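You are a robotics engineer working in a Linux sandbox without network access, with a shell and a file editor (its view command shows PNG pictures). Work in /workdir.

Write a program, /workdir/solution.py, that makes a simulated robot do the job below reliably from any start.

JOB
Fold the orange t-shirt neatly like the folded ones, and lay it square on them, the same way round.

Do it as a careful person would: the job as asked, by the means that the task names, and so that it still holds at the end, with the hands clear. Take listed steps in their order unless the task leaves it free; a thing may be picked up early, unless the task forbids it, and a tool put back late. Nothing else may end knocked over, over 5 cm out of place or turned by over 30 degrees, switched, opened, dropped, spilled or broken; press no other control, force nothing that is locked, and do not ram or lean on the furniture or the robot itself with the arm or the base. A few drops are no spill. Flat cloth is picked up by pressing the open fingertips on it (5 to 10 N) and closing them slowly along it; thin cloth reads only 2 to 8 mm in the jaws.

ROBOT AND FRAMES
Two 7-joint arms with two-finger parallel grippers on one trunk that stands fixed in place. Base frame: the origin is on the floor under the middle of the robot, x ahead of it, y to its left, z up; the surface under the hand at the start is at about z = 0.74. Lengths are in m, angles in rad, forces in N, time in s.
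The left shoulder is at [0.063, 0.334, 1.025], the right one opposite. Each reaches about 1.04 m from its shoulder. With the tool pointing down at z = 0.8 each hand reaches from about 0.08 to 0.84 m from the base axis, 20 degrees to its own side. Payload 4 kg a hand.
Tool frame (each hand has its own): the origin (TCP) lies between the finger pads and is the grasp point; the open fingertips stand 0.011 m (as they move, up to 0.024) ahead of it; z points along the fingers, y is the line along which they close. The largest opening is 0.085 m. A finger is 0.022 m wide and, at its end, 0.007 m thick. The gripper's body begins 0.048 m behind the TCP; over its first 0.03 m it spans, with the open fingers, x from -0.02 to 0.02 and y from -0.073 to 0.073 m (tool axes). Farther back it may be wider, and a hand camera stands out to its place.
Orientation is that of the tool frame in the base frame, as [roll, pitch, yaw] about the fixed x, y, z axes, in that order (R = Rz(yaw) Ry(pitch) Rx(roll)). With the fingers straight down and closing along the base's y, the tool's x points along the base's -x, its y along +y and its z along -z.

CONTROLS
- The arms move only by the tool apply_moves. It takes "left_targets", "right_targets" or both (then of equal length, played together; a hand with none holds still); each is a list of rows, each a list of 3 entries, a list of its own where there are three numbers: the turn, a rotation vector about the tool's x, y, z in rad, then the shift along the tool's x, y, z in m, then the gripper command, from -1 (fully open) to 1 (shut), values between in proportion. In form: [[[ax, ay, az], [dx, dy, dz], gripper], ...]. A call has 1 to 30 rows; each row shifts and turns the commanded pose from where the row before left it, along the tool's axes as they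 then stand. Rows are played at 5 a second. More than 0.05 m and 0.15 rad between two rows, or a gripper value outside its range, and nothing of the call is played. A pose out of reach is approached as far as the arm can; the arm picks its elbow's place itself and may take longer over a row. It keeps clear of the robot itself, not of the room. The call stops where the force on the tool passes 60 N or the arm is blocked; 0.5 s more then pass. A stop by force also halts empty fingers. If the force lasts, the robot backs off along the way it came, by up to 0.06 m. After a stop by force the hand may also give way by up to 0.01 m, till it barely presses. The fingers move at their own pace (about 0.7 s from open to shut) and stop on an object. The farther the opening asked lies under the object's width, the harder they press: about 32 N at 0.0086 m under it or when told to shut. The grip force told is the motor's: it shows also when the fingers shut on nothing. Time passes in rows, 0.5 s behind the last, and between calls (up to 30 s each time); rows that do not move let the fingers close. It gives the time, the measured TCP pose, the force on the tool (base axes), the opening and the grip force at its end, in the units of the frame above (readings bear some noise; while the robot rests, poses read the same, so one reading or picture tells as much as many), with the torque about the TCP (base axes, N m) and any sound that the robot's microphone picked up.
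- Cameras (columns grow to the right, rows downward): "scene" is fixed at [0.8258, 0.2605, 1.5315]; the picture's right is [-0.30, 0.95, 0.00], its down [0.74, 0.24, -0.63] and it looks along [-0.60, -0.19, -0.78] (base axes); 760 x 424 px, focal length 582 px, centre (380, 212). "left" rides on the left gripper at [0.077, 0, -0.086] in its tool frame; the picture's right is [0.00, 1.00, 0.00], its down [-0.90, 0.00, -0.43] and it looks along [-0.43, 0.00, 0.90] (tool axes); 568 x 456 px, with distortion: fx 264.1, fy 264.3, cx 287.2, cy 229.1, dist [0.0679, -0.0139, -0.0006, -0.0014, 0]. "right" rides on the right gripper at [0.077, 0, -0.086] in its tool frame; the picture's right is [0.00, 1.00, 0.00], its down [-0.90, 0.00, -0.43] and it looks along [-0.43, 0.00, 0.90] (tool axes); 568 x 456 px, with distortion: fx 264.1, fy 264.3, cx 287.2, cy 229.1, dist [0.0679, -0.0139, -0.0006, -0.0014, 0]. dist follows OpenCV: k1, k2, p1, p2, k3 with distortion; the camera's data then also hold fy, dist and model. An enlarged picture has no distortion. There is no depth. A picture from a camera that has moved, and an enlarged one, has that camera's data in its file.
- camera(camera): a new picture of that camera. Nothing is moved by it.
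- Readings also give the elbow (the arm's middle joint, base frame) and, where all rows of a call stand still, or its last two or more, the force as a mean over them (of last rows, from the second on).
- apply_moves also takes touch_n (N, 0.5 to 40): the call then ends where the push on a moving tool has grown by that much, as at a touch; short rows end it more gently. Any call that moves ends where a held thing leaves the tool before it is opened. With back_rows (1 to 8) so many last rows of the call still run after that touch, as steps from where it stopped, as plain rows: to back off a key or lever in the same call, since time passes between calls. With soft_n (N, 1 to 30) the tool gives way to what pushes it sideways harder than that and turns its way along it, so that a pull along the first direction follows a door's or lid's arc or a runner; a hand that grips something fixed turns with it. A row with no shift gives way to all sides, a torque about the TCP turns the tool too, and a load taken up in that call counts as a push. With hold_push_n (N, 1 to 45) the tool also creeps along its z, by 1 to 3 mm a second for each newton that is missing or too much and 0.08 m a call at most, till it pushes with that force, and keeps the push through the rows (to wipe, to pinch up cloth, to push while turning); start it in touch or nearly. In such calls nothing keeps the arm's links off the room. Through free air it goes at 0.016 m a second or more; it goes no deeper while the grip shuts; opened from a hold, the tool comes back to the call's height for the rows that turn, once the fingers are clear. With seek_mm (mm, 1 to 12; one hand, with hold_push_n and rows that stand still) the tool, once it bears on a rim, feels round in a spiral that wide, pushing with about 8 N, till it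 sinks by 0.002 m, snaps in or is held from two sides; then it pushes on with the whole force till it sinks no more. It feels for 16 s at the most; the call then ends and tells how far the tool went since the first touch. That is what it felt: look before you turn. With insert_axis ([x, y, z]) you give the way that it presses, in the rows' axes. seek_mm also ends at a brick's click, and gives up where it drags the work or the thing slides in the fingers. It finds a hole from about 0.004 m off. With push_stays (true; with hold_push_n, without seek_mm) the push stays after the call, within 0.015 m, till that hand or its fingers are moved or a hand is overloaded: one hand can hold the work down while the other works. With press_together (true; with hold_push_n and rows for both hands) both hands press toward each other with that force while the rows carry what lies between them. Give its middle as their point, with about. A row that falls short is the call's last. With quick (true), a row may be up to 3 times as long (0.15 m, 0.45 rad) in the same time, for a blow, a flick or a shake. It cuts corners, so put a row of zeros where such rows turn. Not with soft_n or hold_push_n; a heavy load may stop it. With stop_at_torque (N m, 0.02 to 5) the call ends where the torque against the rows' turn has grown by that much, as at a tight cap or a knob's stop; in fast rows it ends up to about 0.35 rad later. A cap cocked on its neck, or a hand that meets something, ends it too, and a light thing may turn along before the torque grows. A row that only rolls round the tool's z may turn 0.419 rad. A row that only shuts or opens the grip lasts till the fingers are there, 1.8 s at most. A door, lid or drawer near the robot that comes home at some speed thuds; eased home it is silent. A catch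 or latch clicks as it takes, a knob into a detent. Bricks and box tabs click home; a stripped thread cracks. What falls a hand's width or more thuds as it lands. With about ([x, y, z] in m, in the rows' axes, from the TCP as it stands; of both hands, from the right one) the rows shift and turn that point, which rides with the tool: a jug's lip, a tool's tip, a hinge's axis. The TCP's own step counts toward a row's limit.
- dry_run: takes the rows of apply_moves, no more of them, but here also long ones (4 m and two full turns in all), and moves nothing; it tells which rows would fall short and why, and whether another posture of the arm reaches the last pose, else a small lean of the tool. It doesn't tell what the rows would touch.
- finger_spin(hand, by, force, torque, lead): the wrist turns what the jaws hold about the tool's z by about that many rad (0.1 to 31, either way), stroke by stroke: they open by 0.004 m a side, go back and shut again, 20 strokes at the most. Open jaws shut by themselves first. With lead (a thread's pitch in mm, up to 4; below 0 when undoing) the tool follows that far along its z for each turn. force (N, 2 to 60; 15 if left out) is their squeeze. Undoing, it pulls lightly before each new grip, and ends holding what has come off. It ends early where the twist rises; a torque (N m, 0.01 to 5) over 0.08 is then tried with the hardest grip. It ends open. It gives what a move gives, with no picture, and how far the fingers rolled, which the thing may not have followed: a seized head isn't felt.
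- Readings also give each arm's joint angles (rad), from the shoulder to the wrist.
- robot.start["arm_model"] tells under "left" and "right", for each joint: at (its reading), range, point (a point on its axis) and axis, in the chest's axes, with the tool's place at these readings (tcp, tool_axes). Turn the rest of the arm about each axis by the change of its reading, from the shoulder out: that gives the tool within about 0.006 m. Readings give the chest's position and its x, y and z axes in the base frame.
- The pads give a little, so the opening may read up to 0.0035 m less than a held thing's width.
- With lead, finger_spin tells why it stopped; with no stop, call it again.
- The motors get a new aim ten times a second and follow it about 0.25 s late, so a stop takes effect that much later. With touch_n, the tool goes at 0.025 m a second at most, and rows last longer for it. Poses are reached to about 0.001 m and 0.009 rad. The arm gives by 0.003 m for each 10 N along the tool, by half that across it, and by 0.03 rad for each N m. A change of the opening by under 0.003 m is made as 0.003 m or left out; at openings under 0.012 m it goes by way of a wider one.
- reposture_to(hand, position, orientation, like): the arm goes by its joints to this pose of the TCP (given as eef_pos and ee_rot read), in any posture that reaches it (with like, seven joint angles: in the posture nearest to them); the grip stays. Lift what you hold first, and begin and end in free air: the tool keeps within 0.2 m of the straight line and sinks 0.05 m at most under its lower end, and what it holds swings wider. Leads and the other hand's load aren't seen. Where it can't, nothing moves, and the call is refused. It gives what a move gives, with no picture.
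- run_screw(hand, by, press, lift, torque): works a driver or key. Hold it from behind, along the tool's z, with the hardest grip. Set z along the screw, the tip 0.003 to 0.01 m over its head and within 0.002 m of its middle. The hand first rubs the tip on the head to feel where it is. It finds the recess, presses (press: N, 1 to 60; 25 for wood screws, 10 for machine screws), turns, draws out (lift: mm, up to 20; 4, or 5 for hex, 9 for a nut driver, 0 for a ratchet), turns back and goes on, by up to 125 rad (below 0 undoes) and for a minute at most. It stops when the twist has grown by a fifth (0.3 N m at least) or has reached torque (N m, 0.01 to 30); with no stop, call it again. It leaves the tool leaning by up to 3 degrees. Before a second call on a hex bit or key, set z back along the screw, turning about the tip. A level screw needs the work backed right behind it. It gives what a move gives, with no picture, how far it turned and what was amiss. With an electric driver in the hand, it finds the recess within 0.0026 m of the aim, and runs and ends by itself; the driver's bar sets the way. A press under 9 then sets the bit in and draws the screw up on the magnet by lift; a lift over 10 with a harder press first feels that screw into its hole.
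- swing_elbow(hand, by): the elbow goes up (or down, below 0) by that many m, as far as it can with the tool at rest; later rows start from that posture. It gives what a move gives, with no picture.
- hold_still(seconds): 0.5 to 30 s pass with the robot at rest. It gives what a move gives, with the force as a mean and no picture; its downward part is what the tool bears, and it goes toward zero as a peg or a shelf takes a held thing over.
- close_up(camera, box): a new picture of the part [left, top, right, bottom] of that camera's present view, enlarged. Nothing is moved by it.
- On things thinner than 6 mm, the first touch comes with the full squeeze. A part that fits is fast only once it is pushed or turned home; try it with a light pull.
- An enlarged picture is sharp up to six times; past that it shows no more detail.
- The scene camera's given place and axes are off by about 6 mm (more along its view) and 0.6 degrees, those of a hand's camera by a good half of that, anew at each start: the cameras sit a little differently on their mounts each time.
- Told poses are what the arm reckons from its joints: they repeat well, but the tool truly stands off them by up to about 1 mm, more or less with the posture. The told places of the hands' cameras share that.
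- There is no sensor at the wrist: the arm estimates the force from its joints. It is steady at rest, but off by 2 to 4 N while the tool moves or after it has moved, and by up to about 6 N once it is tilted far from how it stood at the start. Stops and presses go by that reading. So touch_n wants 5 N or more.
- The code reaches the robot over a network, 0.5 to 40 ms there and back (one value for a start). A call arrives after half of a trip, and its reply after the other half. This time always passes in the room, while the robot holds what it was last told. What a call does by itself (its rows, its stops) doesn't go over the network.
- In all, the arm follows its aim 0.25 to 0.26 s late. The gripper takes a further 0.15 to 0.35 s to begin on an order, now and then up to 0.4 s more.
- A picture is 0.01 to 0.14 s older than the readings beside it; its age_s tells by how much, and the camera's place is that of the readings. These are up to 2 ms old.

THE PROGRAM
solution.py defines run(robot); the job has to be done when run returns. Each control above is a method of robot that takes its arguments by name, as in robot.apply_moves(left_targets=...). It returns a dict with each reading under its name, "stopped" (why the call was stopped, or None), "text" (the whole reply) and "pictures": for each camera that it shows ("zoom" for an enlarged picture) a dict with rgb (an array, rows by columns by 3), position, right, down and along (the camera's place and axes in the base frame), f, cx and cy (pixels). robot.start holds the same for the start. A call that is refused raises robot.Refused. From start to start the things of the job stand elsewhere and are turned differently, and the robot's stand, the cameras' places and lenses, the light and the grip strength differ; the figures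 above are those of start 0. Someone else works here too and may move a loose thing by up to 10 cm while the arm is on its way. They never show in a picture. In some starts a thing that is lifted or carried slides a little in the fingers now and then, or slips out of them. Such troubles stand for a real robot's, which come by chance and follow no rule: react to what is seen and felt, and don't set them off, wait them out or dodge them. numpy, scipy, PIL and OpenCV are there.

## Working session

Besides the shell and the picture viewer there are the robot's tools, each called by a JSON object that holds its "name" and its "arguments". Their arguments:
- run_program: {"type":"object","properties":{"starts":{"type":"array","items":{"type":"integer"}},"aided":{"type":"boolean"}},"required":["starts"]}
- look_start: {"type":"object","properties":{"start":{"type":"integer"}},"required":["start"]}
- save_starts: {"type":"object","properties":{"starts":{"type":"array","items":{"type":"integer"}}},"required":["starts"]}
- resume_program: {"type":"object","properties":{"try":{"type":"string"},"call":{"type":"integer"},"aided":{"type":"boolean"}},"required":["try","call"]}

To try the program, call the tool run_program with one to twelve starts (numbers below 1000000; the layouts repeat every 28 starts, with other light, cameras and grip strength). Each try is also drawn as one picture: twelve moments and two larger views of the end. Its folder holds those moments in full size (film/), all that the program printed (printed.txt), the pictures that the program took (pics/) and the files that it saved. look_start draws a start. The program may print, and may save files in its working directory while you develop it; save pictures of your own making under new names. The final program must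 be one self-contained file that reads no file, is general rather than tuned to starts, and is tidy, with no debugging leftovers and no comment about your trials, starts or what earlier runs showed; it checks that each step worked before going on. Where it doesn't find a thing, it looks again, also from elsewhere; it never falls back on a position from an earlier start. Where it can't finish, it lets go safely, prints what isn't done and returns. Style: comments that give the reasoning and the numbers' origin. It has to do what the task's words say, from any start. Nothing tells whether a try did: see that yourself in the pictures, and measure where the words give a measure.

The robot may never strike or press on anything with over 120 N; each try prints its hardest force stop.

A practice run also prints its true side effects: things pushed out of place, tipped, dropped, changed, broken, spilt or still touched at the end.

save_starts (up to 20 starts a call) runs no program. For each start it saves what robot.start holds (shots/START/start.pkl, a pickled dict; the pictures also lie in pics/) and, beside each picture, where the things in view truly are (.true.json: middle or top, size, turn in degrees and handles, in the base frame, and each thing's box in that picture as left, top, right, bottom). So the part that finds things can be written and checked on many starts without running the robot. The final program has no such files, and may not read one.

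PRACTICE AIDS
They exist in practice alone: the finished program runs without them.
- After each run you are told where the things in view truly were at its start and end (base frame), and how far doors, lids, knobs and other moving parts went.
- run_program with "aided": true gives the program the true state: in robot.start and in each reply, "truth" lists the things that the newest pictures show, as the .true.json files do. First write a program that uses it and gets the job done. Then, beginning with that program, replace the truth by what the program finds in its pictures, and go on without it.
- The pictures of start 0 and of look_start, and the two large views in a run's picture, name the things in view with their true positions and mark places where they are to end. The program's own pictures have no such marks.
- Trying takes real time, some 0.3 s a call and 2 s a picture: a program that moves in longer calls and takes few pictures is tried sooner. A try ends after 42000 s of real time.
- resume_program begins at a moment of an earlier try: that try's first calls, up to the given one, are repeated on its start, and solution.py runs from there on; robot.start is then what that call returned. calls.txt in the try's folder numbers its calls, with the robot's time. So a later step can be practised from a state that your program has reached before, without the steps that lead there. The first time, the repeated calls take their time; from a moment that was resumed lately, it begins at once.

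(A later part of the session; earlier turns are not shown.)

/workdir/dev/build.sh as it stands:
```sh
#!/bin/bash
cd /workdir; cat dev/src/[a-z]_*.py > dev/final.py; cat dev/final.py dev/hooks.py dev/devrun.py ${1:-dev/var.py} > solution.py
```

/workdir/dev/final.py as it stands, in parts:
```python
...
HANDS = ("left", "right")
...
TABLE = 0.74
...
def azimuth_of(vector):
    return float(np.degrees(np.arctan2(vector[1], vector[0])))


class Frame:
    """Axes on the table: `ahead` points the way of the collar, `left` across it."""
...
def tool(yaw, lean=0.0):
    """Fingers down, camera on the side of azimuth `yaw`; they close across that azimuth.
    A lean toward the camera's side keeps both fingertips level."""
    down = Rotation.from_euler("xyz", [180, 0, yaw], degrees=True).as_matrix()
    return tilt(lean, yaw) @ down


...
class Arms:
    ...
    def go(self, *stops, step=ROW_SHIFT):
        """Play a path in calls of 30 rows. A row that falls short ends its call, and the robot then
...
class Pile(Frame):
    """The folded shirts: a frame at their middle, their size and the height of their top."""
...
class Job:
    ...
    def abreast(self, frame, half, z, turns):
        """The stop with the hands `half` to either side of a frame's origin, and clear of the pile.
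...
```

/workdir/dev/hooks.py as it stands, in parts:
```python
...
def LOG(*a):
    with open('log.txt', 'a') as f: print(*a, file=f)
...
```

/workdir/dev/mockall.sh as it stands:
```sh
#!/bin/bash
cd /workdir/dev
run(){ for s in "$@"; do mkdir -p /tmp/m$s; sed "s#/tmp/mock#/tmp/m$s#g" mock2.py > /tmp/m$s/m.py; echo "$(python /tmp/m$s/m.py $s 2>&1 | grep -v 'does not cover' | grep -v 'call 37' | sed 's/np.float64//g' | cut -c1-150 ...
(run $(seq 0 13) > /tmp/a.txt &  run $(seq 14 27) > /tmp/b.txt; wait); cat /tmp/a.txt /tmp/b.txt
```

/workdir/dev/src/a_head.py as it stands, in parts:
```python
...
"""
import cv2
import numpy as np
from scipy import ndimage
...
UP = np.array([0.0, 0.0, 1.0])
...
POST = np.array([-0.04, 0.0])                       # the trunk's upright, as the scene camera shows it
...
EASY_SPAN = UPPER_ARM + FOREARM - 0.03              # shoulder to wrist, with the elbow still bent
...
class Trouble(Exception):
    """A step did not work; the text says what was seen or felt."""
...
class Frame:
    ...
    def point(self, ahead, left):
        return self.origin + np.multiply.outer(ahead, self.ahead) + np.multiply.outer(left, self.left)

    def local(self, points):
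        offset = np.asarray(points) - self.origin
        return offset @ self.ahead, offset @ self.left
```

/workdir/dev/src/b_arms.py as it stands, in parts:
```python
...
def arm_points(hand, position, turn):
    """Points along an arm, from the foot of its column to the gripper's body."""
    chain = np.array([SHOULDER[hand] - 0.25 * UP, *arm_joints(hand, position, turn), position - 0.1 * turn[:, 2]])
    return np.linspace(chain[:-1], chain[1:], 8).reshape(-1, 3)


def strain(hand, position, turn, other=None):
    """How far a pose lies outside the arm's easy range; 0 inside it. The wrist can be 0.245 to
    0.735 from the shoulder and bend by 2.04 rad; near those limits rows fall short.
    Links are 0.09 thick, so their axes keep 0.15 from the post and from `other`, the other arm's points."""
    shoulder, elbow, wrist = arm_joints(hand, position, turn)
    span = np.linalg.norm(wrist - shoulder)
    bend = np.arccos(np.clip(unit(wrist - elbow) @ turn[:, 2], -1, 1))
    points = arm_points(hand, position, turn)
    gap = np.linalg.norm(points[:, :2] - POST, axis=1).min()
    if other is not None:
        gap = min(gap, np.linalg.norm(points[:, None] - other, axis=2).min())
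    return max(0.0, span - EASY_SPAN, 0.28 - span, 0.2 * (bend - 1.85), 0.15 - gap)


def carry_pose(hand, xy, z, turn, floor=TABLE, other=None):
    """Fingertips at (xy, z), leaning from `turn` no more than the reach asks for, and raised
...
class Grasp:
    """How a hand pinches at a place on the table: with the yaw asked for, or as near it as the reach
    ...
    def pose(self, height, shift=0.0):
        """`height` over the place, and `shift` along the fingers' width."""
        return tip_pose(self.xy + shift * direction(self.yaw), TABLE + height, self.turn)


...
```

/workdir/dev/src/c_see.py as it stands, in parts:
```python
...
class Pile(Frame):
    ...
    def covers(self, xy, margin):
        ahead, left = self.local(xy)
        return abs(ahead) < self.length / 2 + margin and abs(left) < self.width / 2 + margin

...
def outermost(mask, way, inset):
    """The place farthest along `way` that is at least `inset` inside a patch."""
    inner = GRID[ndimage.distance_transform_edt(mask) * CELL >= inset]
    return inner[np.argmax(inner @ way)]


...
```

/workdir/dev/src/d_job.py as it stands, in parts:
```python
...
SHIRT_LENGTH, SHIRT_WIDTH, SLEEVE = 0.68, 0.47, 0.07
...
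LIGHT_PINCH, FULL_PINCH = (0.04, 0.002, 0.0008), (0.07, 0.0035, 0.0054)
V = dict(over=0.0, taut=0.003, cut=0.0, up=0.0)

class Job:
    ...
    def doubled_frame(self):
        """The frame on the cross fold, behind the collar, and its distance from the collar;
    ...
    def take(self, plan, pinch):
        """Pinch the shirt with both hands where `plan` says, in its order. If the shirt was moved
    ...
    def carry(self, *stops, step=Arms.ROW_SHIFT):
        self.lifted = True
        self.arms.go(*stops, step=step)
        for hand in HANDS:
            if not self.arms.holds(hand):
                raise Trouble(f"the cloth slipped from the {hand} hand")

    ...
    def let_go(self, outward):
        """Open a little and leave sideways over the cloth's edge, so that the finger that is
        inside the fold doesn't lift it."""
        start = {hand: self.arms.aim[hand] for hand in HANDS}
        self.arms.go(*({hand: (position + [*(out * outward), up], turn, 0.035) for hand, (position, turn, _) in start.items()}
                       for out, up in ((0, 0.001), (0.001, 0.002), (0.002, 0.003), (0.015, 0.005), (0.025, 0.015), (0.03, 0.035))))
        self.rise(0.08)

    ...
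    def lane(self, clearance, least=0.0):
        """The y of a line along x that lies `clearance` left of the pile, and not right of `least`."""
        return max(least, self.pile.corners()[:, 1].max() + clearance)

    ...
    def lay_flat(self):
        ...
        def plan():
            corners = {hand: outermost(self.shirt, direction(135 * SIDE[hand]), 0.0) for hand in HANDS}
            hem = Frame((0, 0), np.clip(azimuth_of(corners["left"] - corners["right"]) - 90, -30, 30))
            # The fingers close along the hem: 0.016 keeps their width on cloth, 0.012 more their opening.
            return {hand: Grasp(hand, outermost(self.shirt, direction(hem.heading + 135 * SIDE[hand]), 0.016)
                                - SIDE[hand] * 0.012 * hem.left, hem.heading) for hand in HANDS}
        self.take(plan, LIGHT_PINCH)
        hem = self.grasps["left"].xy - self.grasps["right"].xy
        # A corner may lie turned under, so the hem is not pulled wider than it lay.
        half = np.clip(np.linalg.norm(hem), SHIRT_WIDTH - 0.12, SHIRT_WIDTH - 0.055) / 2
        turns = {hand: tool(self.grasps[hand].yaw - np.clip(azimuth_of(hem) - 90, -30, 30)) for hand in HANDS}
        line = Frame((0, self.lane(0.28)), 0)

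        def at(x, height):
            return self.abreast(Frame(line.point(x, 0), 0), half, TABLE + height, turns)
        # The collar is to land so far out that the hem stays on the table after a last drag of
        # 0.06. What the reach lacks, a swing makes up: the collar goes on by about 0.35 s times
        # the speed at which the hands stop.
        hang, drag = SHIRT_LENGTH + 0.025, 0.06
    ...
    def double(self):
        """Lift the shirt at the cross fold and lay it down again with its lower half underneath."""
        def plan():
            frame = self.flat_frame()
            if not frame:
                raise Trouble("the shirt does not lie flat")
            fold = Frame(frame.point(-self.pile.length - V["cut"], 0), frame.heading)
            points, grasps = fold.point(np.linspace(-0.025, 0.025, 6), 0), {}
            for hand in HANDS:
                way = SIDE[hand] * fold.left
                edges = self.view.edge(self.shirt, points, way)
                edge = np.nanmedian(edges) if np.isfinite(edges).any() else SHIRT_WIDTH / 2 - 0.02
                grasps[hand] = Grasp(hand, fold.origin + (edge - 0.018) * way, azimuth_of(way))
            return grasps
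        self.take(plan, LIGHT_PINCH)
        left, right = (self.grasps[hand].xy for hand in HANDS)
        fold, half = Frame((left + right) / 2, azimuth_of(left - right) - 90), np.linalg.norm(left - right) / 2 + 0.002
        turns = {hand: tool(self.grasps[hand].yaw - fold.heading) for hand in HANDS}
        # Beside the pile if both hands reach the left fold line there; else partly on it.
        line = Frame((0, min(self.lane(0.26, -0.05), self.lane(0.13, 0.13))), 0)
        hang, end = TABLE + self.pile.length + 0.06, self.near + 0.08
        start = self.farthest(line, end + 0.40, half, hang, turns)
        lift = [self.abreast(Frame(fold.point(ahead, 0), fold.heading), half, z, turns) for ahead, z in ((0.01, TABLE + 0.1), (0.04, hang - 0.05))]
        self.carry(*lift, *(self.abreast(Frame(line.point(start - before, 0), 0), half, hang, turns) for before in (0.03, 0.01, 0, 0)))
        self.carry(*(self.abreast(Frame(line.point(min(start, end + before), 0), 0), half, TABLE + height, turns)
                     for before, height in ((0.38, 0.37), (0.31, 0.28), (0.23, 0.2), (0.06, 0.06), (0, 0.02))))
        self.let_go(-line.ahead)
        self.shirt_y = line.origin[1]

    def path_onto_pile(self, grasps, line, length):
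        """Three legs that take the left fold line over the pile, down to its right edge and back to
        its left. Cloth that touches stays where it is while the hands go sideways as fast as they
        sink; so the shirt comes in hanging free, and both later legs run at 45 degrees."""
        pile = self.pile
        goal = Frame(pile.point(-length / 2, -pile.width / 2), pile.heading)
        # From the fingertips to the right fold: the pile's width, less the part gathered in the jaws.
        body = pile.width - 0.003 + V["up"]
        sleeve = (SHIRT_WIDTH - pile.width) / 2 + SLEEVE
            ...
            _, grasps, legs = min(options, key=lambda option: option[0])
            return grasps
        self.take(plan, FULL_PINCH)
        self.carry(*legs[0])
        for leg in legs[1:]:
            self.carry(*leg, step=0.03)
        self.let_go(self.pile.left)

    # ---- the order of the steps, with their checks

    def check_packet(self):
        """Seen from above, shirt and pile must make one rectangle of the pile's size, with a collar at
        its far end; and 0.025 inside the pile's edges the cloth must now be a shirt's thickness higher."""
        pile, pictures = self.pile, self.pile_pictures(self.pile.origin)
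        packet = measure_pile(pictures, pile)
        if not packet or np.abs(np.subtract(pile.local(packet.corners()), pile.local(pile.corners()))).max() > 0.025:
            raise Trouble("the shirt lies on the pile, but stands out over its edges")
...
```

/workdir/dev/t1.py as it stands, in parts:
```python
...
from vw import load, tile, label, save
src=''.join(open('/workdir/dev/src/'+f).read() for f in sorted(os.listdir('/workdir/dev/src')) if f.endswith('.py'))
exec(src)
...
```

View /workdir/runs/027_start15/pics/010_scene.png

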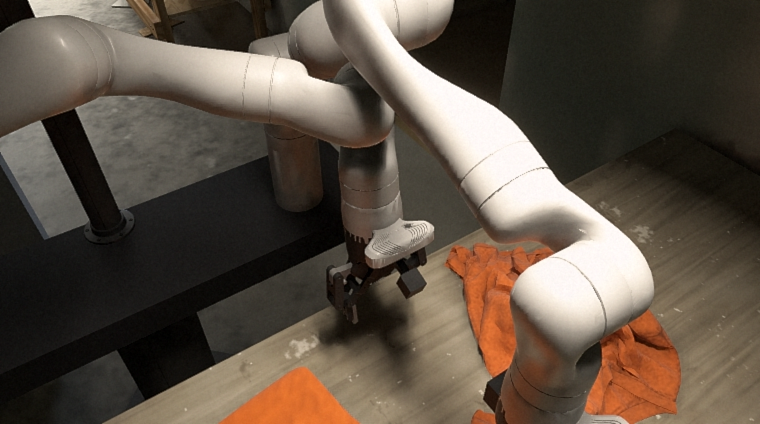

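```bash
cd /workdir; grep -h "would meet" runs/0[12]*/log.txt | cut -c1-330 | head -30; grep -l "would meet" runs/*/log.txt
```

```text
#87 [ 2214s] t=173.4 apply16 l [0.868, 0.201, 0.869] w=0.0405 Fz=0.1 r [0.274, 0.188, 0.979] w=0.0423 Fz=-0.5 ["right hand out of reach, approached as far as the arm can: row 15 (row 15: the arm would meet the robot's body; short by 0.021 m and 0.035 rad)"]
#88 [ 2217s] t=174.1 apply4 l [0.868, 0.201, 0.869] w=0.0405 Fz=0.1 r [0.272, 0.189, 0.978] w=0.0423 Fz=-0.2 ["right hand out of reach, approached as far as the arm can: row 1 (row 1: the arm would meet the robot's body; short by 0.032 m and 0.122 rad)"]
#89 [ 2219s] t=174.8 apply4 l [0.869, 0.201, 0.869] w=0.0405 Fz=0.1 r [0.273, 0.189, 0.978] w=0.0423 Fz=-0.2 ["right hand out of reach, approached as far as the arm can: row 1 (row 1: the arm would meet the robot's body; short by 0.033 m and 0.122 rad)"]
#90 [ 2221s] t=175.6 apply4 l [0.869, 0.201, 0.869] w=0.0405 Fz=0.1 r [0.273, 0.189, 0.978] w=0.0423 Fz=-0.2 ["right hand out of reach, approached as far as the arm can: row 1 (row 1: the arm would meet the robot's body; short by 0.033 m and 0.122 rad)"]
#91 [ 2223s] t=176.3 apply4 l [0.868, 0.201, 0.869] w=0.0405 Fz=0.0 r [0.273, 0.189, 0.978] w=0.0423 Fz=-0.2 ["right hand out of reach, approached as far as the arm can: row 1 (row 1: the arm would meet the robot's body; short by 0.033 m and 0.122 rad)"]
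#92 [ 2225s] t=177.0 apply4 l [0.869, 0.201, 0.869] w=0.0405 Fz=0.0 r [0.273, 0.189, 0.978] w=0.0423 Fz=-0.2 ["right hand out of reach, approached as far as the arm can: row 1 (row 1: the arm would meet the robot's body; short by 0.033 m and 0.122 rad)"]
#93 [ 2227s] t=177.7 apply4 l [0.868, 0.201, 0.869] w=0.0405 Fz=0.1 r [0.273, 0.189, 0.978] w=0.0423 Fz=-0.1 ["right hand out of reach, approached as far as the arm can: row 1 (row 1: the arm would meet the robot's body; short by 0.033 m and 0.122 rad)"]
#74 [ 2146s] t=144.4 apply21 l [0.843, 0.426, 0.933] w=0.0035 Fz=0.5 r [0.331, 0.4, 0.913] w=0.0035 Fz=-4.1 ['right hand out of reach, approached as far as the arm can: row 9 (row 9: the arm would meet the other arm; short by 0.011 m and 0.035 rad)']
#75 [ 2174s] t=145.2 apply11 l [0.844, 0.427, 0.93] w=0.0035 Fz=1.1 r [0.331, 0.4, 0.913] w=0.0035 Fz=-4.1 ["right hand out of reach, approached as far as the arm can: row 1 (row 1: the arm would meet the robot's body; short by 0.011 m and 0.035 rad)"]
#87 [ 2234s] t=171.3 apply16 l [0.849, 0.226, 0.868] w=0.0403 Fz=-0.2 r [0.27, 0.181, 0.981] w=0.0418 Fz=0.7 ["right hand out of reach, approached as far as the arm can: row 15 (row 15: the arm would meet the robot's body; short by 0.02 m and 0.035 rad)"]
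#88 [ 2238s] t=172.8 apply4 l [0.849, 0.226, 0.868] w=0.0403 Fz=-0.1 r [0.271, 0.18, 0.981] w=0.0418 Fz=0.6 ["right hand out of reach, approached as far as the arm can: row 1 (row 1: the arm would meet the robot's body; short by 0.034 m and 0.105 rad)"]
#89 [ 2240s] t=173.5 apply4 l [0.849, 0.226, 0.868] w=0.0403 Fz=-0.2 r [0.271, 0.18, 0.981] w=0.0418 Fz=0.6 ["right hand out of reach, approached as far as the arm can: row 1 (row 1: the arm would meet the robot's body; short by 0.034 m and 0.105 rad)"]
#90 [ 2242s] t=174.3 apply4 l [0.849, 0.226, 0.868] w=0.0403 Fz=-0.2 r [0.271, 0.18, 0.981] w=0.0418 Fz=0.6 ["right hand out of reach, approached as far as the arm can: row 1 (row 1: the arm would meet the robot's body; short by 0.034 m and 0.105 rad)"]
#91 [ 2243s] t=175.0 apply4 l [0.849, 0.226, 0.868] w=0.0403 Fz=-0.1 r [0.271, 0.18, 0.981] w=0.0418 Fz=0.6 ["right hand out of reach, approached as far as the arm can: row 1 (row 1: the arm would meet the robot's body; short by 0.034 m and 0.105 rad)"]
#92 [ 2245s] t=175.7 apply4 l [0.849, 0.226, 0.868] w=0.0403 Fz=-0.1 r [0.271, 0.18, 0.981] w=0.0418 Fz=0.6 ["right hand out of reach, approached as far as the arm can: row 1 (row 1: the arm would meet the robot's body; short by 0.034 m and 0.105 rad)"]
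#93 [ 2247s] t=176.4 apply4 l [0.849, 0.226, 0.868] w=0.0403 Fz=-0.1 r [0.271, 0.18, 0.981] w=0.0418 Fz=0.6 ["right hand out of reach, approached as far as the arm can: row 1 (row 1: the arm would meet the robot's body; short by 0.034 m and 0.105 rad)"]
#69 [ 1657s] t=126.9 apply11 l [0.903, 0.012, 0.865] w=0.04 Fz=3.1 r [0.321, 0.008, 0.977] w=0.04 Fz=0.7 ['right hand out of reach, approached as far as the arm can: row 11 (row 11: the arm would meet the other arm; short by 0.026 m and 0.0 rad)']
#87 [ 2115s] t=165.2 apply17 l [0.905, 0.272, 0.87] w=0.04 Fz=3.3 r [0.303, 0.272, 0.969] w=0.0425 Fz=2.1 ["right hand out of reach, approached as far as the arm can: row 16 (row 16: the arm would meet the robot's body; short by 0.021 m and 0.035 rad)"]
#92 [ 2445s] t=177.8 apply17 l [0.901, 0.223, 0.882] w=0.0022 Fz=1.7 r [0.282, 0.307, 0.849] w=0.0019 Fz=0.8 ["right hand out of reach, approached as far as the arm can: row 3 (row 3: the arm would meet the robot's body; short by 0.033 m and 0.017 rad)"]
#93 [ 2478s] t=178.7 apply15 l [0.899, 0.204, 0.895] w=0.0022 Fz=2.6 r [0.282, 0.308, 0.849] w=0.0019 Fz=1.0 ["right hand out of reach, approached as far as the arm can: row 1 (row 1: the arm would meet the robot's body; short by 0.031 m and 0.0 rad)"]
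#94 [ 2503s] t=179.4 apply15 l [0.897, 0.193, 0.901] w=0.0022 Fz=1.5 r [0.282, 0.308, 0.849] w=0.0019 Fz=1.1 ["right hand out of reach, approached as far as the arm can: row 1 (row 1: the arm would meet the robot's body; short by 0.031 m and 0.0 rad)"]
#95 [ 2531s] t=180.3 apply15 l [0.894, 0.185, 0.905] w=0.0022 Fz=2.4 r [0.282, 0.308, 0.849] w=0.0019 Fz=0.9 ["right hand out of reach, approached as far as the arm can: row 1 (row 1: the arm would meet the robot's body; short by 0.031 m and 0.0 rad)"]
#96 [ 2578s] t=181.7 apply15 l [0.895, 0.18, 0.908] w=0.0022 Fz=3.1 r [0.282, 0.308, 0.849] w=0.0019 Fz=1.1 ["right hand out of reach, approached as far as the arm can: row 1 (row 1: the arm would meet the robot's body; short by 0.031 m and 0.0 rad)"]
#97 [ 2601s] t=182.4 apply15 l [0.894, 0.176, 0.91] w=0.0022 Fz=2.6 r [0.282, 0.308, 0.849] w=0.0019 Fz=0.9 ["right hand out of reach, approached as far as the arm can: row 1 (row 1: the arm would meet the robot's body; short by 0.031 m and 0.0 rad)"]
#11 [   69s] t=29.2 apply6 l [0.7, 0.278, 0.844] w=0.0851 F=[1.4, 0.1, -0.3] r [0.421, 0.06, 0.844] w=0.0851 F=[-0.1, 1.3, -1.0] ['right hand out of reach, approached as far as the arm can: row 2 (row 2: the arm would meet the other arm; short by 0.02 m and 0.017 rad)']
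#12 [   71s] t=29.9 apply5 l [0.7, 0.278, 0.844] w=0.0851 F=[1.5, -0.1, -0.3] r [0.421, 0.059, 0.844] w=0.0851 F=[-0.2, 1.0, -1.1] ['right hand out of reach, approached as far as the arm can: row 1 (row 1: the arm would meet the other arm; short by 0.033 m and 0.035 rad)']
#13 [   73s] t=30.6 apply5 l [0.7, 0.278, 0.844] w=0.0851 F=[1.5, -0.1, -0.3] r [0.421, 0.06, 0.844] w=0.0851 F=[-0.1, 1.0, -1.1] ['right hand out of reach, approached as far as the arm can: row 1 (row 1: the arm would meet the other arm; short by 0.034 m and 0.035 rad)']
#14 [   75s] t=31.3 apply5 l [0.7, 0.278, 0.844] w=0.0851 F=[1.6, 0.0, -0.3] r [0.421, 0.06, 0.844] w=0.0851 F=[-0.2, 1.0, -1.2] ['right hand out of reach, approached as far as the arm can: row 1 (row 1: the arm would meet the other arm; short by 0.034 m and 0.035 rad)']
#15 [   77s] t=32.0 apply5 l [0.7, 0.278, 0.844] w=0.0851 F=[1.5, -0.1, -0.3] r [0.421, 0.06, 0.844] w=0.0851 F=[-0.2, 0.9, -1.2] ['right hand out of reach, approached as far as the arm can: row 1 (row 1: the arm would meet the other arm; short by 0.034 m and 0.035 rad)']
#16 [   78s] t=32.7 apply5 l [0.7, 0.278, 0.844] w=0.0851 F=[1.5, -0.1, -0.2] r [0.421, 0.06, 0.844] w=0.0851 F=[-0.2, 1.0, -1.1] ['right hand out of reach, approached as far as the arm can: row 1 (row 1: the arm would meet the other arm; short by 0.034 m and 0.035 rad)']
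runs/019_start12/log.txt
runs/019_start15/log.txt
runs/019_start21/log.txt
runs/019_start8/log.txt
runs/027_start15/log.txt
```

```bash
cd /workdir; for r in 019_start3 020_start8; do echo == $r; awk '/>> lay_flat/{f=1} f{print; n++} n>26{exit}' runs/$r/log.txt | grep -E "grasps|^#|>>" | cut -c1-230; done; sed -n '55,59p' runs/026_start25/calls.txt | cut -c1-200; grep -n "" runs/019_start3/calls.txt | sed -n '48,58p' | cut -c1-160;  grep -n "" runs/020_start8/calls.txt | sed -n '48,58p' | cut -c1-160
```

```text
== 019_start3
>> lay_flat
>> take
#47 [ 1008s] t=87.4 apply8 l [0.495, 0.388, 0.965] w=0.0402 Fz=0.6 r [0.517, -0.33, 1.203] w=0.085 Fz=0.6 
#48 [ 1010s] t=88.5 apply3 l [0.495, 0.388, 0.864] w=0.0402 Fz=0.1 r [0.517, -0.33, 1.203] w=0.085 Fz=0.9 
#49 [ 1019s] t=91.8 apply10 l [0.496, 0.388, 0.865] w=0.0402 Fz=0.1 r [0.417, 0.018, 0.965] w=0.0406 Fz=-0.2 
#50 [ 1023s] t=93.6 apply3 l [0.496, 0.388, 0.865] w=0.0402 Fz=-0.3 r [0.417, 0.019, 0.864] w=0.0406 Fz=0.1 
>> lies_as_seen
#51 camera left
#52 camera right
#53 [ 1190s] t=100.1 apply13 l [0.496, 0.388, 0.795] w=0.0023 Fz=0.4 r [0.417, 0.019, 0.794] w=0.0055 Fz=-0.1 
   grasps {'left': ([0.494, 0.386], 0, 0, 0.0), 'right': ([0.416, 0.018], 0, 0, 0.0)}
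>> carry
#54 [ 1326s] t=103.7 apply23 l [0.597, 0.312, 1.47] w=0.0023 Fz=0.7 r [0.596, -0.107, 1.469] w=0.0 Fz=4.0 ['stopped in row 13 (right hand): the held thing left the tool; the commanded pose is now the measured one']
== 020_start8
>> lay_flat
>> take
#46 [ 1715s] t=88.3 apply9 l [0.497, 0.425, 0.964] w=0.0403 F=[-0.4, 0.1, 0.6] r [0.518, -0.33, 1.203] w=0.0851 F=[1.9, -1.2, 0.4] 
#47 [ 1720s] t=90.2 apply3 l [0.498, 0.425, 0.854] w=0.0403 F=[-0.2, 1.4, 0.8] r [0.518, -0.33, 1.203] w=0.0851 F=[1.8, -1.3, 0.4] 
#48 [ 1727s] t=93.1 apply11 l [0.497, 0.426, 0.854] w=0.0403 F=[1.0, 0.9, 1.9] r [0.406, 0.038, 0.964] w=0.0396 F=[1.0, -1.0, -0.6] 
#49 [ 1730s] t=94.2 apply3 l [0.497, 0.426, 0.854] w=0.0403 F=[0.9, 0.9, 1.8] r [0.406, 0.038, 0.854] w=0.0396 F=[1.8, 0.1, 1.2] 
>> lies_as_seen
#50 camera left
#51 camera right
#52 [ 1953s] t=98.6 apply12 l [0.497, 0.426, 0.794] w=0.0044 F=[0.0, 1.4, 0.1] r [0.406, 0.037, 0.794] w=0.0059 F=[1.4, -1.2, 0.8] 
   grasps {'left': ([0.496, 0.426], 0, 0, 0.0), 'right': ([0.408, 0.038], 0, 0, 0.0)}
>> carry
#53 [ 2101s] t=101.4 apply23 l [0.532, 0.342, 1.37] w=0.0044 F=[0.5, 0.2, 0.6] r [0.534, -0.07, 1.369] w=0.0004 F=[2.1, 0.2, 0.0] ['stopped in row 11 (right hand): the held thing left the tool; the commanded pose is now the measur
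55 101.7 s camera
56 101.8 s camera
57 106.4 s apply_moves
58 110.6 s apply_moves
59 114.9 s apply_moves
48:48 88.5 s apply_moves
49:49 91.8 s apply_moves
50:50 93.6 s apply_moves
51:51 93.7 s camera
52:52 93.9 s camera
53:53 100.1 s apply_moves
54:54 103.7 s apply_moves
48:48 93.1 s apply_moves
49:49 94.2 s apply_moves
50:50 94.2 s camera
51:51 94.3 s camera
52:52 98.6 s apply_moves
53:53 101.4 s apply_moves
```

```bash
cd /workdir; cat > dev/var.py <<'E'
def setup(robot): pass
def _run(robot):
    job = Job(robot); A = job.arms
    job.pile = Pile((0.5, -0.7), 0, 0.35, 0.28, 0.77)
    for h in HANDS: A.aim[h] = (*A.aim[h][:2], 0.0)
    l, r = (A.aim[h][0][:2] for h in HANDS)
    y, x = {3: (0.102, 0.6), 8: (0.136, 0.6), 25: (0.13, 0.62)}[min((3, 8, 25), key=lambda k: abs({3: 0.388, 8: 0.426, 25: 0.36}[k] - l[1]))]
    half = np.linalg.norm(l - r) / 2 - 0.010
    turns = {h: tool(0 - np.clip(azimuth_of(l - r) - 90, -30, 30)) for h in HANDS}
    at = lambda x, z: job.abreast(Frame((x, y), 0), half, TABLE + z, turns)
    A.go(at(min(x, min(l[0], r[0]) + 0.08), 0.3), at(x, 0.705))
    print([A.reading[h + '_gripper_width'] for h in HANDS])
    A.go(at(x + 0.28, 0.705), at(x + 0.28, 0.705), at(x + 0.24, 0.535), step=0.06)
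    print([A.reading[h + '_gripper_width'] for h in HANDS])
E
dev/build.sh
```

```text
(no output)
```

{"name": "resume_program", "arguments": {"try": "026_start25", "call": 57, "aided": true}}

```text
start 25: the program ran to its end; ended at 113 s after 2 calls; force stops 0; side effects: crew tee is still touched; picture: runs/028_start25/film.png
truly, at the start (base frame, m): orange t-shirt middle [0.568, 0.157, 0.764], its own corners (two of the hem, then the upper outer ends) [[0.412, 0.247, 0.742], [0.354, 0.154, 0.755], [0.626, -0.031, 0.741], [0.495, 0.243, 0.775]], the middle of its top edge [0.722, 0.16, 0.742], 27% lying open; folded orange t-shirt middle [0.56, -0.287, 0.769], turned -92.0 degrees; folded orange t-shirt middle [0.566, -0.298, 0.749], turned -94.0 degrees
truly, at the end (base frame, m): orange t-shirt middle [0.884, 0.136, 0.983], its own corners (two of the hem, then the upper outer ends) [[0.876, 0.325, 1.275], [0.862, -0.071, 1.271], [0.864, -0.095, 0.78], [0.82, 0.381, 0.792]], the middle of its top edge [0.945, 0.134, 0.742], 14% lying open
[0.0041, 0.0036]
[0.0041, 0.0036]
```

```bash
cd /workdir; cat runs/028*/log.txt | grep -v " J " | cut -c1-330
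```

```text
#1 [ 1066s] t=110.4 apply16 l [0.607, 0.32, 1.468] w=0.0041 F=[-1.9, -0.4, -1.4] r [0.61, -0.071, 1.467] w=0.0036 F=[0.8, 0.3, -1.4] 
       T {'centre': [0.656, 0.134, 1.151], 'corners': [[0.724, -0.129, 0.958], [0.709, 0.384, 0.983], [0.6, 0.32, 1.443], [0.608, -0.063, 1.449]], 'top_z': 1.483, 'own_corners': [[0.635, 0.325, 1.444], [0.623, -0.072, 1.442], [0.688, -0.109, 0.95], [0.706, 0.384, 0.964]], 'lies_open': 0.11, 'neck': [0.623, 0.129, 0.84]}
#2 [ 1133s] t=113.2 apply10 l [0.847, 0.32, 1.298] w=0.0041 F=[-1.2, -3.0, -0.3] r [0.847, -0.068, 1.296] w=0.0036 F=[0.4, 2.5, -1.5] 
       T {'centre': [0.883, 0.135, 0.983], 'corners': [[0.903, -0.125, 0.763], [0.884, 0.382, 0.921], [0.822, 0.402, 0.805], [0.861, -0.129, 0.787]], 'top_z': 1.315, 'own_corners': [[0.876, 0.325, 1.275], [0.862, -0.071, 1.271], [0.86, -0.095, 0.781], [0.815, 0.377, 0.793]], 'lies_open': 0.14, 'neck': [0.945, 0.134, 0.742]}
```

```bash
cd /workdir; sed -i 's|/ 2 - 0.010|/ 2 - 0.000|' dev/var.py; sed -i '/step=0.06/d' dev/var.py; dev/build.sh
```

```text
(no output)
```

{"name": "resume_program", "arguments": {"try": "026_start25", "call": 57, "aided": true}}

```text
start 25: the program ran to its end; ended at 110 s after 1 calls; force stops 0; side effects: crew tee is still touched; picture: runs/029_start25/film.png
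truly, at the start (base frame, m): orange t-shirt middle [0.568, 0.157, 0.764], its own corners (two of the hem, then the upper outer ends) [[0.412, 0.247, 0.742], [0.354, 0.154, 0.755], [0.626, -0.031, 0.741], [0.495, 0.243, 0.775]], the middle of its top edge [0.722, 0.16, 0.742], 27% lying open; folded orange t-shirt middle [0.56, -0.287, 0.769], turned -92.0 degrees; folded orange t-shirt middle [0.566, -0.298, 0.749], turned -94.0 degrees
truly, at the end (base frame, m): orange t-shirt middle [0.643, -0.123, 1.002], its own corners (two of the hem, then the upper outer ends) [[0.552, -0.099, 0.992], [0.623, -0.082, 1.394], [0.662, -0.2, 0.909], [0.494, -0.108, 0.741]], the middle of its top edge [0.75, -0.145, 0.759], 12% lying open
TROUBLE stopped in row 16 (left hand): the held thing left the tool; the commanded pose is now the measured one
```

```bash
cd /workdir; cat runs/029*/log.txt | grep -v " J " | cut -c1-330
```

```text
#1 [  179s] t=110.1 apply16 l [0.609, 0.329, 1.425] w=0.0 F=[-1.0, -0.3, -0.7] r [0.612, -0.08, 1.422] w=0.0036 F=[0.5, -0.5, -2.6] ['stopped in row 16 (left hand): the held thing left the tool; the commanded pose is now the measured one']
       T {'centre': [0.644, -0.126, 1.002], 'corners': [[0.773, -0.081, 0.742], [0.471, -0.107, 0.753], [0.484, -0.194, 0.832], [0.721, -0.251, 0.894]], 'top_z': 1.427, 'own_corners': [[0.554, -0.108, 0.992], [0.624, -0.082, 1.394], [0.661, -0.202, 0.909], [0.494, -0.108, 0.741]], 'lies_open': 0.12, 'neck': [0.75, -0.147, 0.759]
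TROUBLE stopped in row 16 (left hand): the held thing left the tool; the commanded pose is now the measured one
```

```bash
cd /workdir; python - <<'E'
import re
def sub(path, old, new):
    s = open(path).read(); assert s.count(old) == 1, (path, old, s.count(old)); open(path, 'w').write(s.replace(old, new))
B, C, D = ('/workdir/dev/src/' + f for f in ('b_arms.py', 'c_see.py', 'd_job.py'))
sub(B, '''    Links are 0.09 thick, so their axes keep 0.15 from the post and from `other`, the other arm's points."""''',
 '''    Links are 0.09 thick, so their axes keep 0.15 from the post and 0.125 from `other`, the other arm's points."""''')
sub(B, '''    gap = np.linalg.norm(points[:, :2] - POST, axis=1).min()
    if other is not None:
        gap = min(gap, np.linalg.norm(points[:, None] - other, axis=2).min())
    return max(0.0, span - EASY_SPAN, 0.28 - span, 0.2 * (bend - 1.85), 0.15 - gap)''',
'''    from_post = np.linalg.norm(points[:, :2] - POST, axis=1).min()
    from_other = np.inf if other is None else np.linalg.norm(points[:, None] - other, axis=2).min()
    return max(0.0, span - EASY_SPAN, 0.28 - span, 0.2 * (bend - 1.85), 0.15 - from_post, 0.125 - from_other)''')
sub(C, '''    return inner[np.argmax(inner @ way)]''', '''    if not len(inner):
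        raise Trouble("no part of the shirt lies in reach")
    return inner[np.argmax(inner @ way)]''')
sub(D, 'V = dict(over=0.0, taut=0.003, cut=0.0, up=0.0)', 'V = dict(over=0.02, k=0.015, base=0.01, bias=0.0)')
sub(D, ' - V["cut"]', '')
sub(D, '''        # A corner may lie turned under, so the hem is not pulled wider than it lay.
        half = np.clip(np.linalg.norm(hem), SHIRT_WIDTH - 0.12, SHIRT_WIDTH - 0.055) / 2
''', '''        # A corner may lie turned under, so the hem is not pulled wider than it lay. A pinch that reads
        # more than front and back has gathered some of the hem, about 0.01 for each further sheet;
        # unless the hands give that much, the taut hem pulls the cloth out of the jaws.
        gathered = sum(max(0.0, self.arms.reading[hand + "_gripper_width"] - 0.0035) for hand in HANDS) * 0.011 / 0.0014
        half = (np.clip(np.linalg.norm(hem), SHIRT_WIDTH - 0.12, SHIRT_WIDTH - 0.055) - min(gathered, 0.03)) / 2
''')
sub(D, '''        # Beside the pile if both hands reach the left fold line there; else partly on it.
        line = Frame((0, min(self.lane(0.26, -0.05), self.lane(0.13, 0.13))), 0)
''', '''        # Beside the pile. Where that is too far left for the right hand, the right flap may lie on the
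        # pile, as long as the open fingers have 0.06 between it and the fold line.
        line = Frame((0, min(self.lane(0.26, -0.05), self.lane(self.pile.width / 2 + 0.06, 0.37))), 0)
''')
s = open(D).read()
a, b = s.index('    def path_onto_pile'), s.index('    # ---- the order of the steps')
s = s[:a] + '''    def path_onto_pile(self, grasps, line, length, side):
        """Three legs for the fold line on one side (1 left, -1 right): over the pile, down to the
        pile's opposite edge, and back to its own. Cloth that touches stays where it is while the hands
        go sideways as fast as they sink; so the shirt comes in hanging free, and both later legs run
        at 45 degrees."""
        pile, body = self.pile, self.pile.width
        flap = (SHIRT_WIDTH - body) / 2 + SLEEVE
        middle, edge = (Frame(pile.point(-length / 2, left), pile.heading) for left in (0, -side * body / 2))
        # The fold is as wide as it is high, and the way back draws it in; so the flap goes 0.02 farther out.
        over = V["over"]
        clear, first = pile.top + body + flap + 0.01, side * (flap - over)
        legs = ([(line, -side * 0.04, TABLE + 0.13), (line, -side * 0.095 - 0.055, clear - 0.1), (middle, body / 2 + 0.025, clear),
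                 *((edge, first + before, clear) for before in (0.03, 0.01, 0))],
                [(edge, side * (across - over), pile.top + body + up)
                 for across, up in ((flap - 0.01, flap - 0.01), (0.08, 0.08), (0.01, 0.01), (0, -0.02))],
                [(edge, side * across, pile.top + height) for across, height in (
                    (0.02, body - 0.035), (0.11, body - 0.115), (0.18, body - 0.195), (body - 0.025, 0.022))])

        def stop_at(x, y, z, heading, leaning):
            stop, other = {}, None
            hanging = np.clip((z - pile.top - 0.03) / 0.1, 0, 1)
            for (hand, grasp), taut, sag in zip(grasps.items(), (0.003, -0.003), (V["base"], 0.0)):
                xy = Frame((x, y), heading).point(line.local(grasp.xy)[0] + taut, 0)
                turn = tool(grasp.yaw + heading - line.heading, leaning * grasp.lean)
                position, turn = carry_pose(hand, xy, z, turn, pile.top, other)
                # The shirt must hang square. The far end, which bears the sleeves, sags by 0.01; and where
                # the jaws are rolled by 30 degrees or more, the way round the lower finger takes 0.015.
                rolled = min(1.0, 2 * abs(turn[2, 1]))
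                stop[hand] = position + UP * hanging * (sag - V["k"] * rolled), turn
                other = arm_points(hand, *stop[hand])
            return stop
        # The hands straighten up on their way to the pile, where the arms have more room.
        # A hand's lean must suit every place on the way, so the stops lie 0.08 apart at most.
        last, path = None, []
        for leg in legs:
            path.append([])
            for frame, left, z in leg:
                station = np.array([*frame.point(0, left), z, frame.heading, frame is line])
                last = station if last is None else last
                count = int(np.linalg.norm((station - last)[:3]) / 0.08) + 1
                path[-1] += [stop_at(*between) for between in np.linspace(last, station, count + 1)[1:]]
                last = station
        return path

    def fold_onto_pile(self):
        """Hang the doubled shirt by one of its long fold lines and lay it on the pile in a zigzag.
        The hands stand in line; of both fold lines and both orders of the hands, the easiest is taken."""
        legs = lead = None

        def plan():
            nonlocal legs, lead
            doubled = self.doubled_frame()
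            if not doubled:
                raise Trouble("the shirt does not lie doubled")
            frame, length = doubled
            options = []
            for side, (far, near) in product((1, -1), (HANDS[::-1], HANDS)):
                line = Frame(frame.point(0, side * (self.pile.width / 2 + 0.003)), frame.heading)
                # The far pinch must take the lower half too, which ends at the hem.
                shoulder = self.view.edge(self.shirt, line.origin[None], line.ahead)[0]
                far_end = np.nanmin([shoulder, SHIRT_LENGTH - length - 0.006])
                grasps = {far: Grasp(far, line.point(far_end - 0.03, 0), line.heading)}
                above = arm_points(far, *grasps[far].pose(0.06))
                grasps[near] = Grasp(near, line.point(0.022, 0), line.heading, other=above)
                if any(self.pile.covers(grasp.xy, 0.045) for grasp in grasps.values()):
                    continue
                path = self.path_onto_pile(grasps, line, length, side)
                excess = max(max(strain(far, *stop[far]), strain(near, *stop[near], arm_points(far, *stop[far])))
                             for leg in path for stop in leg)
                options.append((excess + sum(grasp.cost for grasp in grasps.values()) + V["bias"] * side, grasps, path, side))
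                LOG('   option', side, far, round(options[-1][0], 3), round(excess, 3), [(round(g.excess, 3), round(g.yaw), g.lean) for g in grasps.values()], round(length, 3), round(frame.heading, 1), round(shoulder, 3))
            if not options:
                raise Trouble("the shirt lies too far on the pile to be pinched")
            _, grasps, legs, side = min(options, key=lambda option: option[0])
            lead = side * self.pile.left
            LOG('   chosen', side, next(iter(grasps)))
            return grasps
        self.take(plan, FULL_PINCH)
        self.carry(*legs[0])
        for leg in legs[1:]:
            self.carry(*leg, step=0.03)
        self.let_go(lead)

''' + s[b:]
open(D, 'w').write(s)
sub('/workdir/dev/src/a_head.py', 'import cv2\n', 'from itertools import product\n\nimport cv2\n')
E
cat > dev/var.py <<'E'
def setup(robot): pass
E
dev/build.sh; sed -i "s/grep option/grep -E 'option|chosen'/; s/cut -c10-60/cut -c10-70/" dev/mockall.sh; cd dev; time ./mockall.sh | sed 's/(0.0, /(/g'
```

```text
start 0 time 173 calls 130 releases 4 gap ((0.06), 103) cpu 14   1 right 0.014 0.005 [(6, 27), (0, 6)  1 left 0.001 0.001 [(0, 0), (0, 0)  -1 right 0.007 0.007 [(0, 0), (0, 0)  -1 left 0.002 0.002 [(0, 0), (0, 0)  1 left 
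start 1 time 177 calls 131 releases 4 gap ((0.119), 105) cpu 13   1 right 0.008 0.004 [(6, 18), (0, 0)  1 left 0.0 0.0 [(0, 0), (0, 0)  -1 right 0.004 0.004 [(0, 0), (0, 0)  -1 left 0.001 0.001 [(0, 0), (0, 0)  1 left 
start 2 time 172 calls 129 releases 4 gap ((0.111), 107) cpu 15   1 right 0.017 0.004 [(6, 33), (0, 12)  1 left 0.009 0.009 [(0, 0), (0, 0)  -1 right 0.004 0.004 [(0, 0), (0, 0)  -1 left 0.0 0.0 [(0, 6), (0, 0)  -1 left 
start 3 time 170 calls 129 releases 4 gap ((0.055), 103) cpu 15   1 right 0.01 0.004 [(6, 24), (0, 3)  1 left 0.001 0.001 [(0, 0), (0, 0)  -1 right 0.004 0.004 [(0, 0), (0, 0)  -1 left 0.003 0.003 [(0, 0), (0, 0)  1 left 
start 4 time 181 calls 132 releases 4 gap ((0.128), 105) cpu 14   1 right 0.011 0.008 [(6, 15), (0, 0)  1 left 0.0 0.0 [(0, 0), (0, 0)  -1 right 0.007 0.007 [(0, 0), (0, 0)  -1 left 0.0 0.0 [(0, 0), (0, 0)  1 left 
start 5 time 174 calls 130 releases 4 gap ((0.159), 108) cpu 15   1 right 0.009 0.005 [(0, 21), (0, 3)  1 left 0.0 0.0 [(0, 0), (0, 0)  -1 right 0.007 0.007 [(0, 0), (0, 0)  -1 left 0.0 0.0 [(0, 0), (0, 0)  -1 left 
start 6 time 171 calls 129 releases 4 gap ((0.094), 107) cpu 16   1 right 0.116 0.003 [(6, 36), (-132, 42)  1 left 0.005 0.005 [(0, 0), (0, 0)  -1 right 0.005 0.005 [(0, 0), (0, 0)  -1 left 0.004 0.004 [(0, 0), (0, 0)  -1 left 
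start 7 time 173 calls 129 releases 4 gap ((0.113), 107) cpu 15   1 right 0.012 0.005 [(6, 24), (0, 6)  1 left 0.005 0.005 [(0, 0), (0, 0)  -1 right 0.004 0.004 [(0, 0), (0, 0)  -1 left 0.001 0.0 [(0, 12), (0, 0)  -1 left 
start 8 time 171 calls 129 releases 4 gap ((0.116), 103) cpu 15   1 right 0.028 0.007 [(12, 39), (0, 15)  1 left 0.003 0.003 [(0, 0), (0, 0)  -1 right 0.006 0.006 [(0, 0), (0, 0)  -1 left 0.003 0.003 [(0, 3), (0, 0)  -1 left 
start 9 time 176 calls 130 releases 4 gap ((0.063), 104) cpu 14   1 right 0.016 0.008 [(6, 27), (0, 6)  1 left 0.0 0.0 [(0, 0), (0, 0)  -1 right 0.008 0.008 [(0, 0), (0, 0)  -1 left 0.003 0.003 [(0, 0), (0, 0)  1 left 
start 10 time 176 calls 130 releases 4 gap ((0.081), 104) cpu 14   1 right 0.008 0.004 [(6, 18), (0, 0)  1 left 0.054 0.054 [(0, 0), (0, 0)  -1 right 0.004 0.004 [(0, 0), (0, 0)  -1 left 0.041 0.039 [(0, 15), (0, 0)  -1 right 
start 11 time 173 calls 130 releases 4 gap ((0.137), 112) cpu 16   1 right 0.139 0.003 [((0.05), 48, 60), (0, 0)  1 left 0.069 0.004 [(0, 0), (36, 60)  -1 right 0.015 0.001 [(6, 33), (0, 15)  -1 left 0.011 0.003 [(0, 0), (12, 21)  -1 left 
start 12 time 180 calls 131 releases 4 gap ((0.161), 113) cpu 14   1 right 0.006 0.006 [(0, 6), (0, 0)  1 left 0.018 0.018 [(0, 0), (0, 0)  -1 right 0.007 0.007 [(0, 0), (0, 0)  -1 left 0.003 0.003 [(0, 0), (0, 0)  -1 left 
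start 13 time 175 calls 130 releases 4 gap ((0.103), 104) cpu 15   1 right 0.016 0.005 [(6, 30), (0, 9)  1 left 0.03 0.03 [(0, 0), (0, 0)  -1 right 0.003 0.003 [(0, 0), (0, 0)  -1 left 0.018 0.017 [(0, 9), (0, 0)  -1 right 
start 14 time 182 calls 132 releases 4 gap ((0.129), 109) cpu 15   1 right 0.022 0.021 [(0, 9), (0, 0)  1 left 0.055 0.055 [(0, 0), (0, 0)  -1 right 0.006 0.006 [(0, 0), (0, 0)  -1 left 0.028 0.027 [(0, 9), (0, 0)  -1 right 
start 15 time 179 calls 132 releases 4 gap ((0.096), 64) cpu 15   1 right 0.216 0.02 [((0.096), 54, 60), (0, 0)  1 left 0.1 0.003 [(0, 0), (54, 57)  -1 right 0.024 0.003 [(12, 39), (0, 15)  -1 left 0.024 0.002 [(0, 0), (24, 30)  -1 right 
start 16 time 180 calls 131 releases 4 gap ((0.127), 105) cpu 14   1 right 0.006 0.005 [(0, 9), (0, 0)  1 left 0.042 0.042 [(0, 0), (0, 0)  -1 right 0.005 0.005 [(0, 0), (0, 0)  -1 left 0.02 0.019 [(0, 12), (0, 0)  -1 right 
start 17 time 179 calls 131 releases 4 gap ((0.163), 109) cpu 16   1 right 0.009 0.006 [(6, 15), (0, 0)  1 left 0.004 0.004 [(0, 0), (0, 0)  -1 right 0.008 0.008 [(0, 0), (0, 0)  -1 left 0.004 0.004 [(0, 0), (0, 0)  -1 left 
start 18 time 178 calls 131 releases 4 gap ((0.1), 121) cpu 14   1 right 0.003 0.003 [(0, 3), (0, 0)  1 left 0.086 0.086 [(0, 0), (0, 0)  -1 right 0.004 0.004 [(0, 0), (0, 0)  -1 left 0.064 0.061 [(0, 15), (0, 0)  1 right 
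start 19 time 173 calls 129 releases 4 gap ((0.137), 111) cpu 15   1 right 0.104 0.004 [(54, 60), (0, 0)  1 left 0.12 0.001 [(0, 0), (66, 48)  -1 right 0.006 0.003 [(6, 15), (0, 0)  -1 left 0.004 0.004 [(0, 0), (0, 0)  -1 left 
start 20 time 183 calls 132 releases 4 gap ((0.129), 114) cpu 16   1 right 0.007 0.007 [(0, 0), (0, 0)  1 left 0.061 0.061 [(0, 0), (0, 0)  -1 right 0.009 0.009 [(0, 0), (0, 0)  -1 left 0.039 0.038 [(0, 9), (0, 0)  1 right 
start 21 time 183 calls 132 releases 4 gap ((0.101), 122) cpu 15   1 right 0.007 0.007 [(0, 0), (0, 0)  1 left 0.054 0.054 [(0, 0), (0, 0)  -1 right 0.007 0.007 [(0, 0), (0, 0)  -1 left 0.039 0.039 [(0, 3), (0, 0)  -1 right 
start 22 time 184 calls 132 releases 4 gap ((0.131), 110) cpu 14   1 right 0.005 0.005 [(0, 0), (0, 0)  1 left 0.033 0.033 [(0, 0), (0, 0)  -1 right 0.006 0.006 [(0, 0), (0, 0)  -1 left 0.01 0.01 [(0, 3), (0, 0)  1 right 
start 23 time 178 calls 131 releases 4 gap ((0.132), 105) cpu 13   1 right 0.011 0.006 [(0, 21), (0, 3)  1 left 0.0 0.0 [(0, 0), (0, 0)  -1 right 0.006 0.006 [(0, 0), (0, 0)  -1 left 0.001 0.001 [(0, 0), (0, 0)  1 left 
start 24 time 176 calls 131 releases 4 gap ((0.158), 109) cpu 15   1 right 0.009 0.005 [(6, 18), (0, 0)  1 left 0.003 0.003 [(0, 0), (0, 0)  -1 right 0.006 0.006 [(0, 0), (0, 0)  -1 left 0.001 0.001 [(0, 0), (0, 0)  -1 left 
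start 25 time 170 calls 129 releases 4 gap ((0.114), 107) cpu 15   1 right 0.035 0.004 [(6, 39), (-24, 15)  1 left 0.004 0.004 [(0, 0), (0, 0)  -1 right 0.004 0.004 [(0, 0), (0, 0)  -1 left 0.002 0.001 [(0, 3), (0, 0)  -1 left 
start 26 time 177 calls 130 releases 4 gap ((0.071), 104) cpu 15   1 right 0.007 0.005 [(0, 12), (0, 0)  1 left 0.104 0.104 [(0, 0), (0, 0)  -1 right 0.005 0.005 [(0, 0), (0, 0)  -1 left 0.09 0.082 [(0, 27), (0, 9)  -1 right 
start 27 time 172 calls 130 releases 4 gap ((0.093), 108) cpu 14   1 right 0.119 0.007 [(6, 36), (-132, 42)  1 left 0.005 0.005 [(0, 0), (0, 0)  -1 right 0.006 0.006 [(0, 0), (0, 0)  -1 left 0.004 0.004 [(0, 0), (0, 0)  -1 left 
real	3m39.166s
user	6m51.347s
sys	0m13.989s
```

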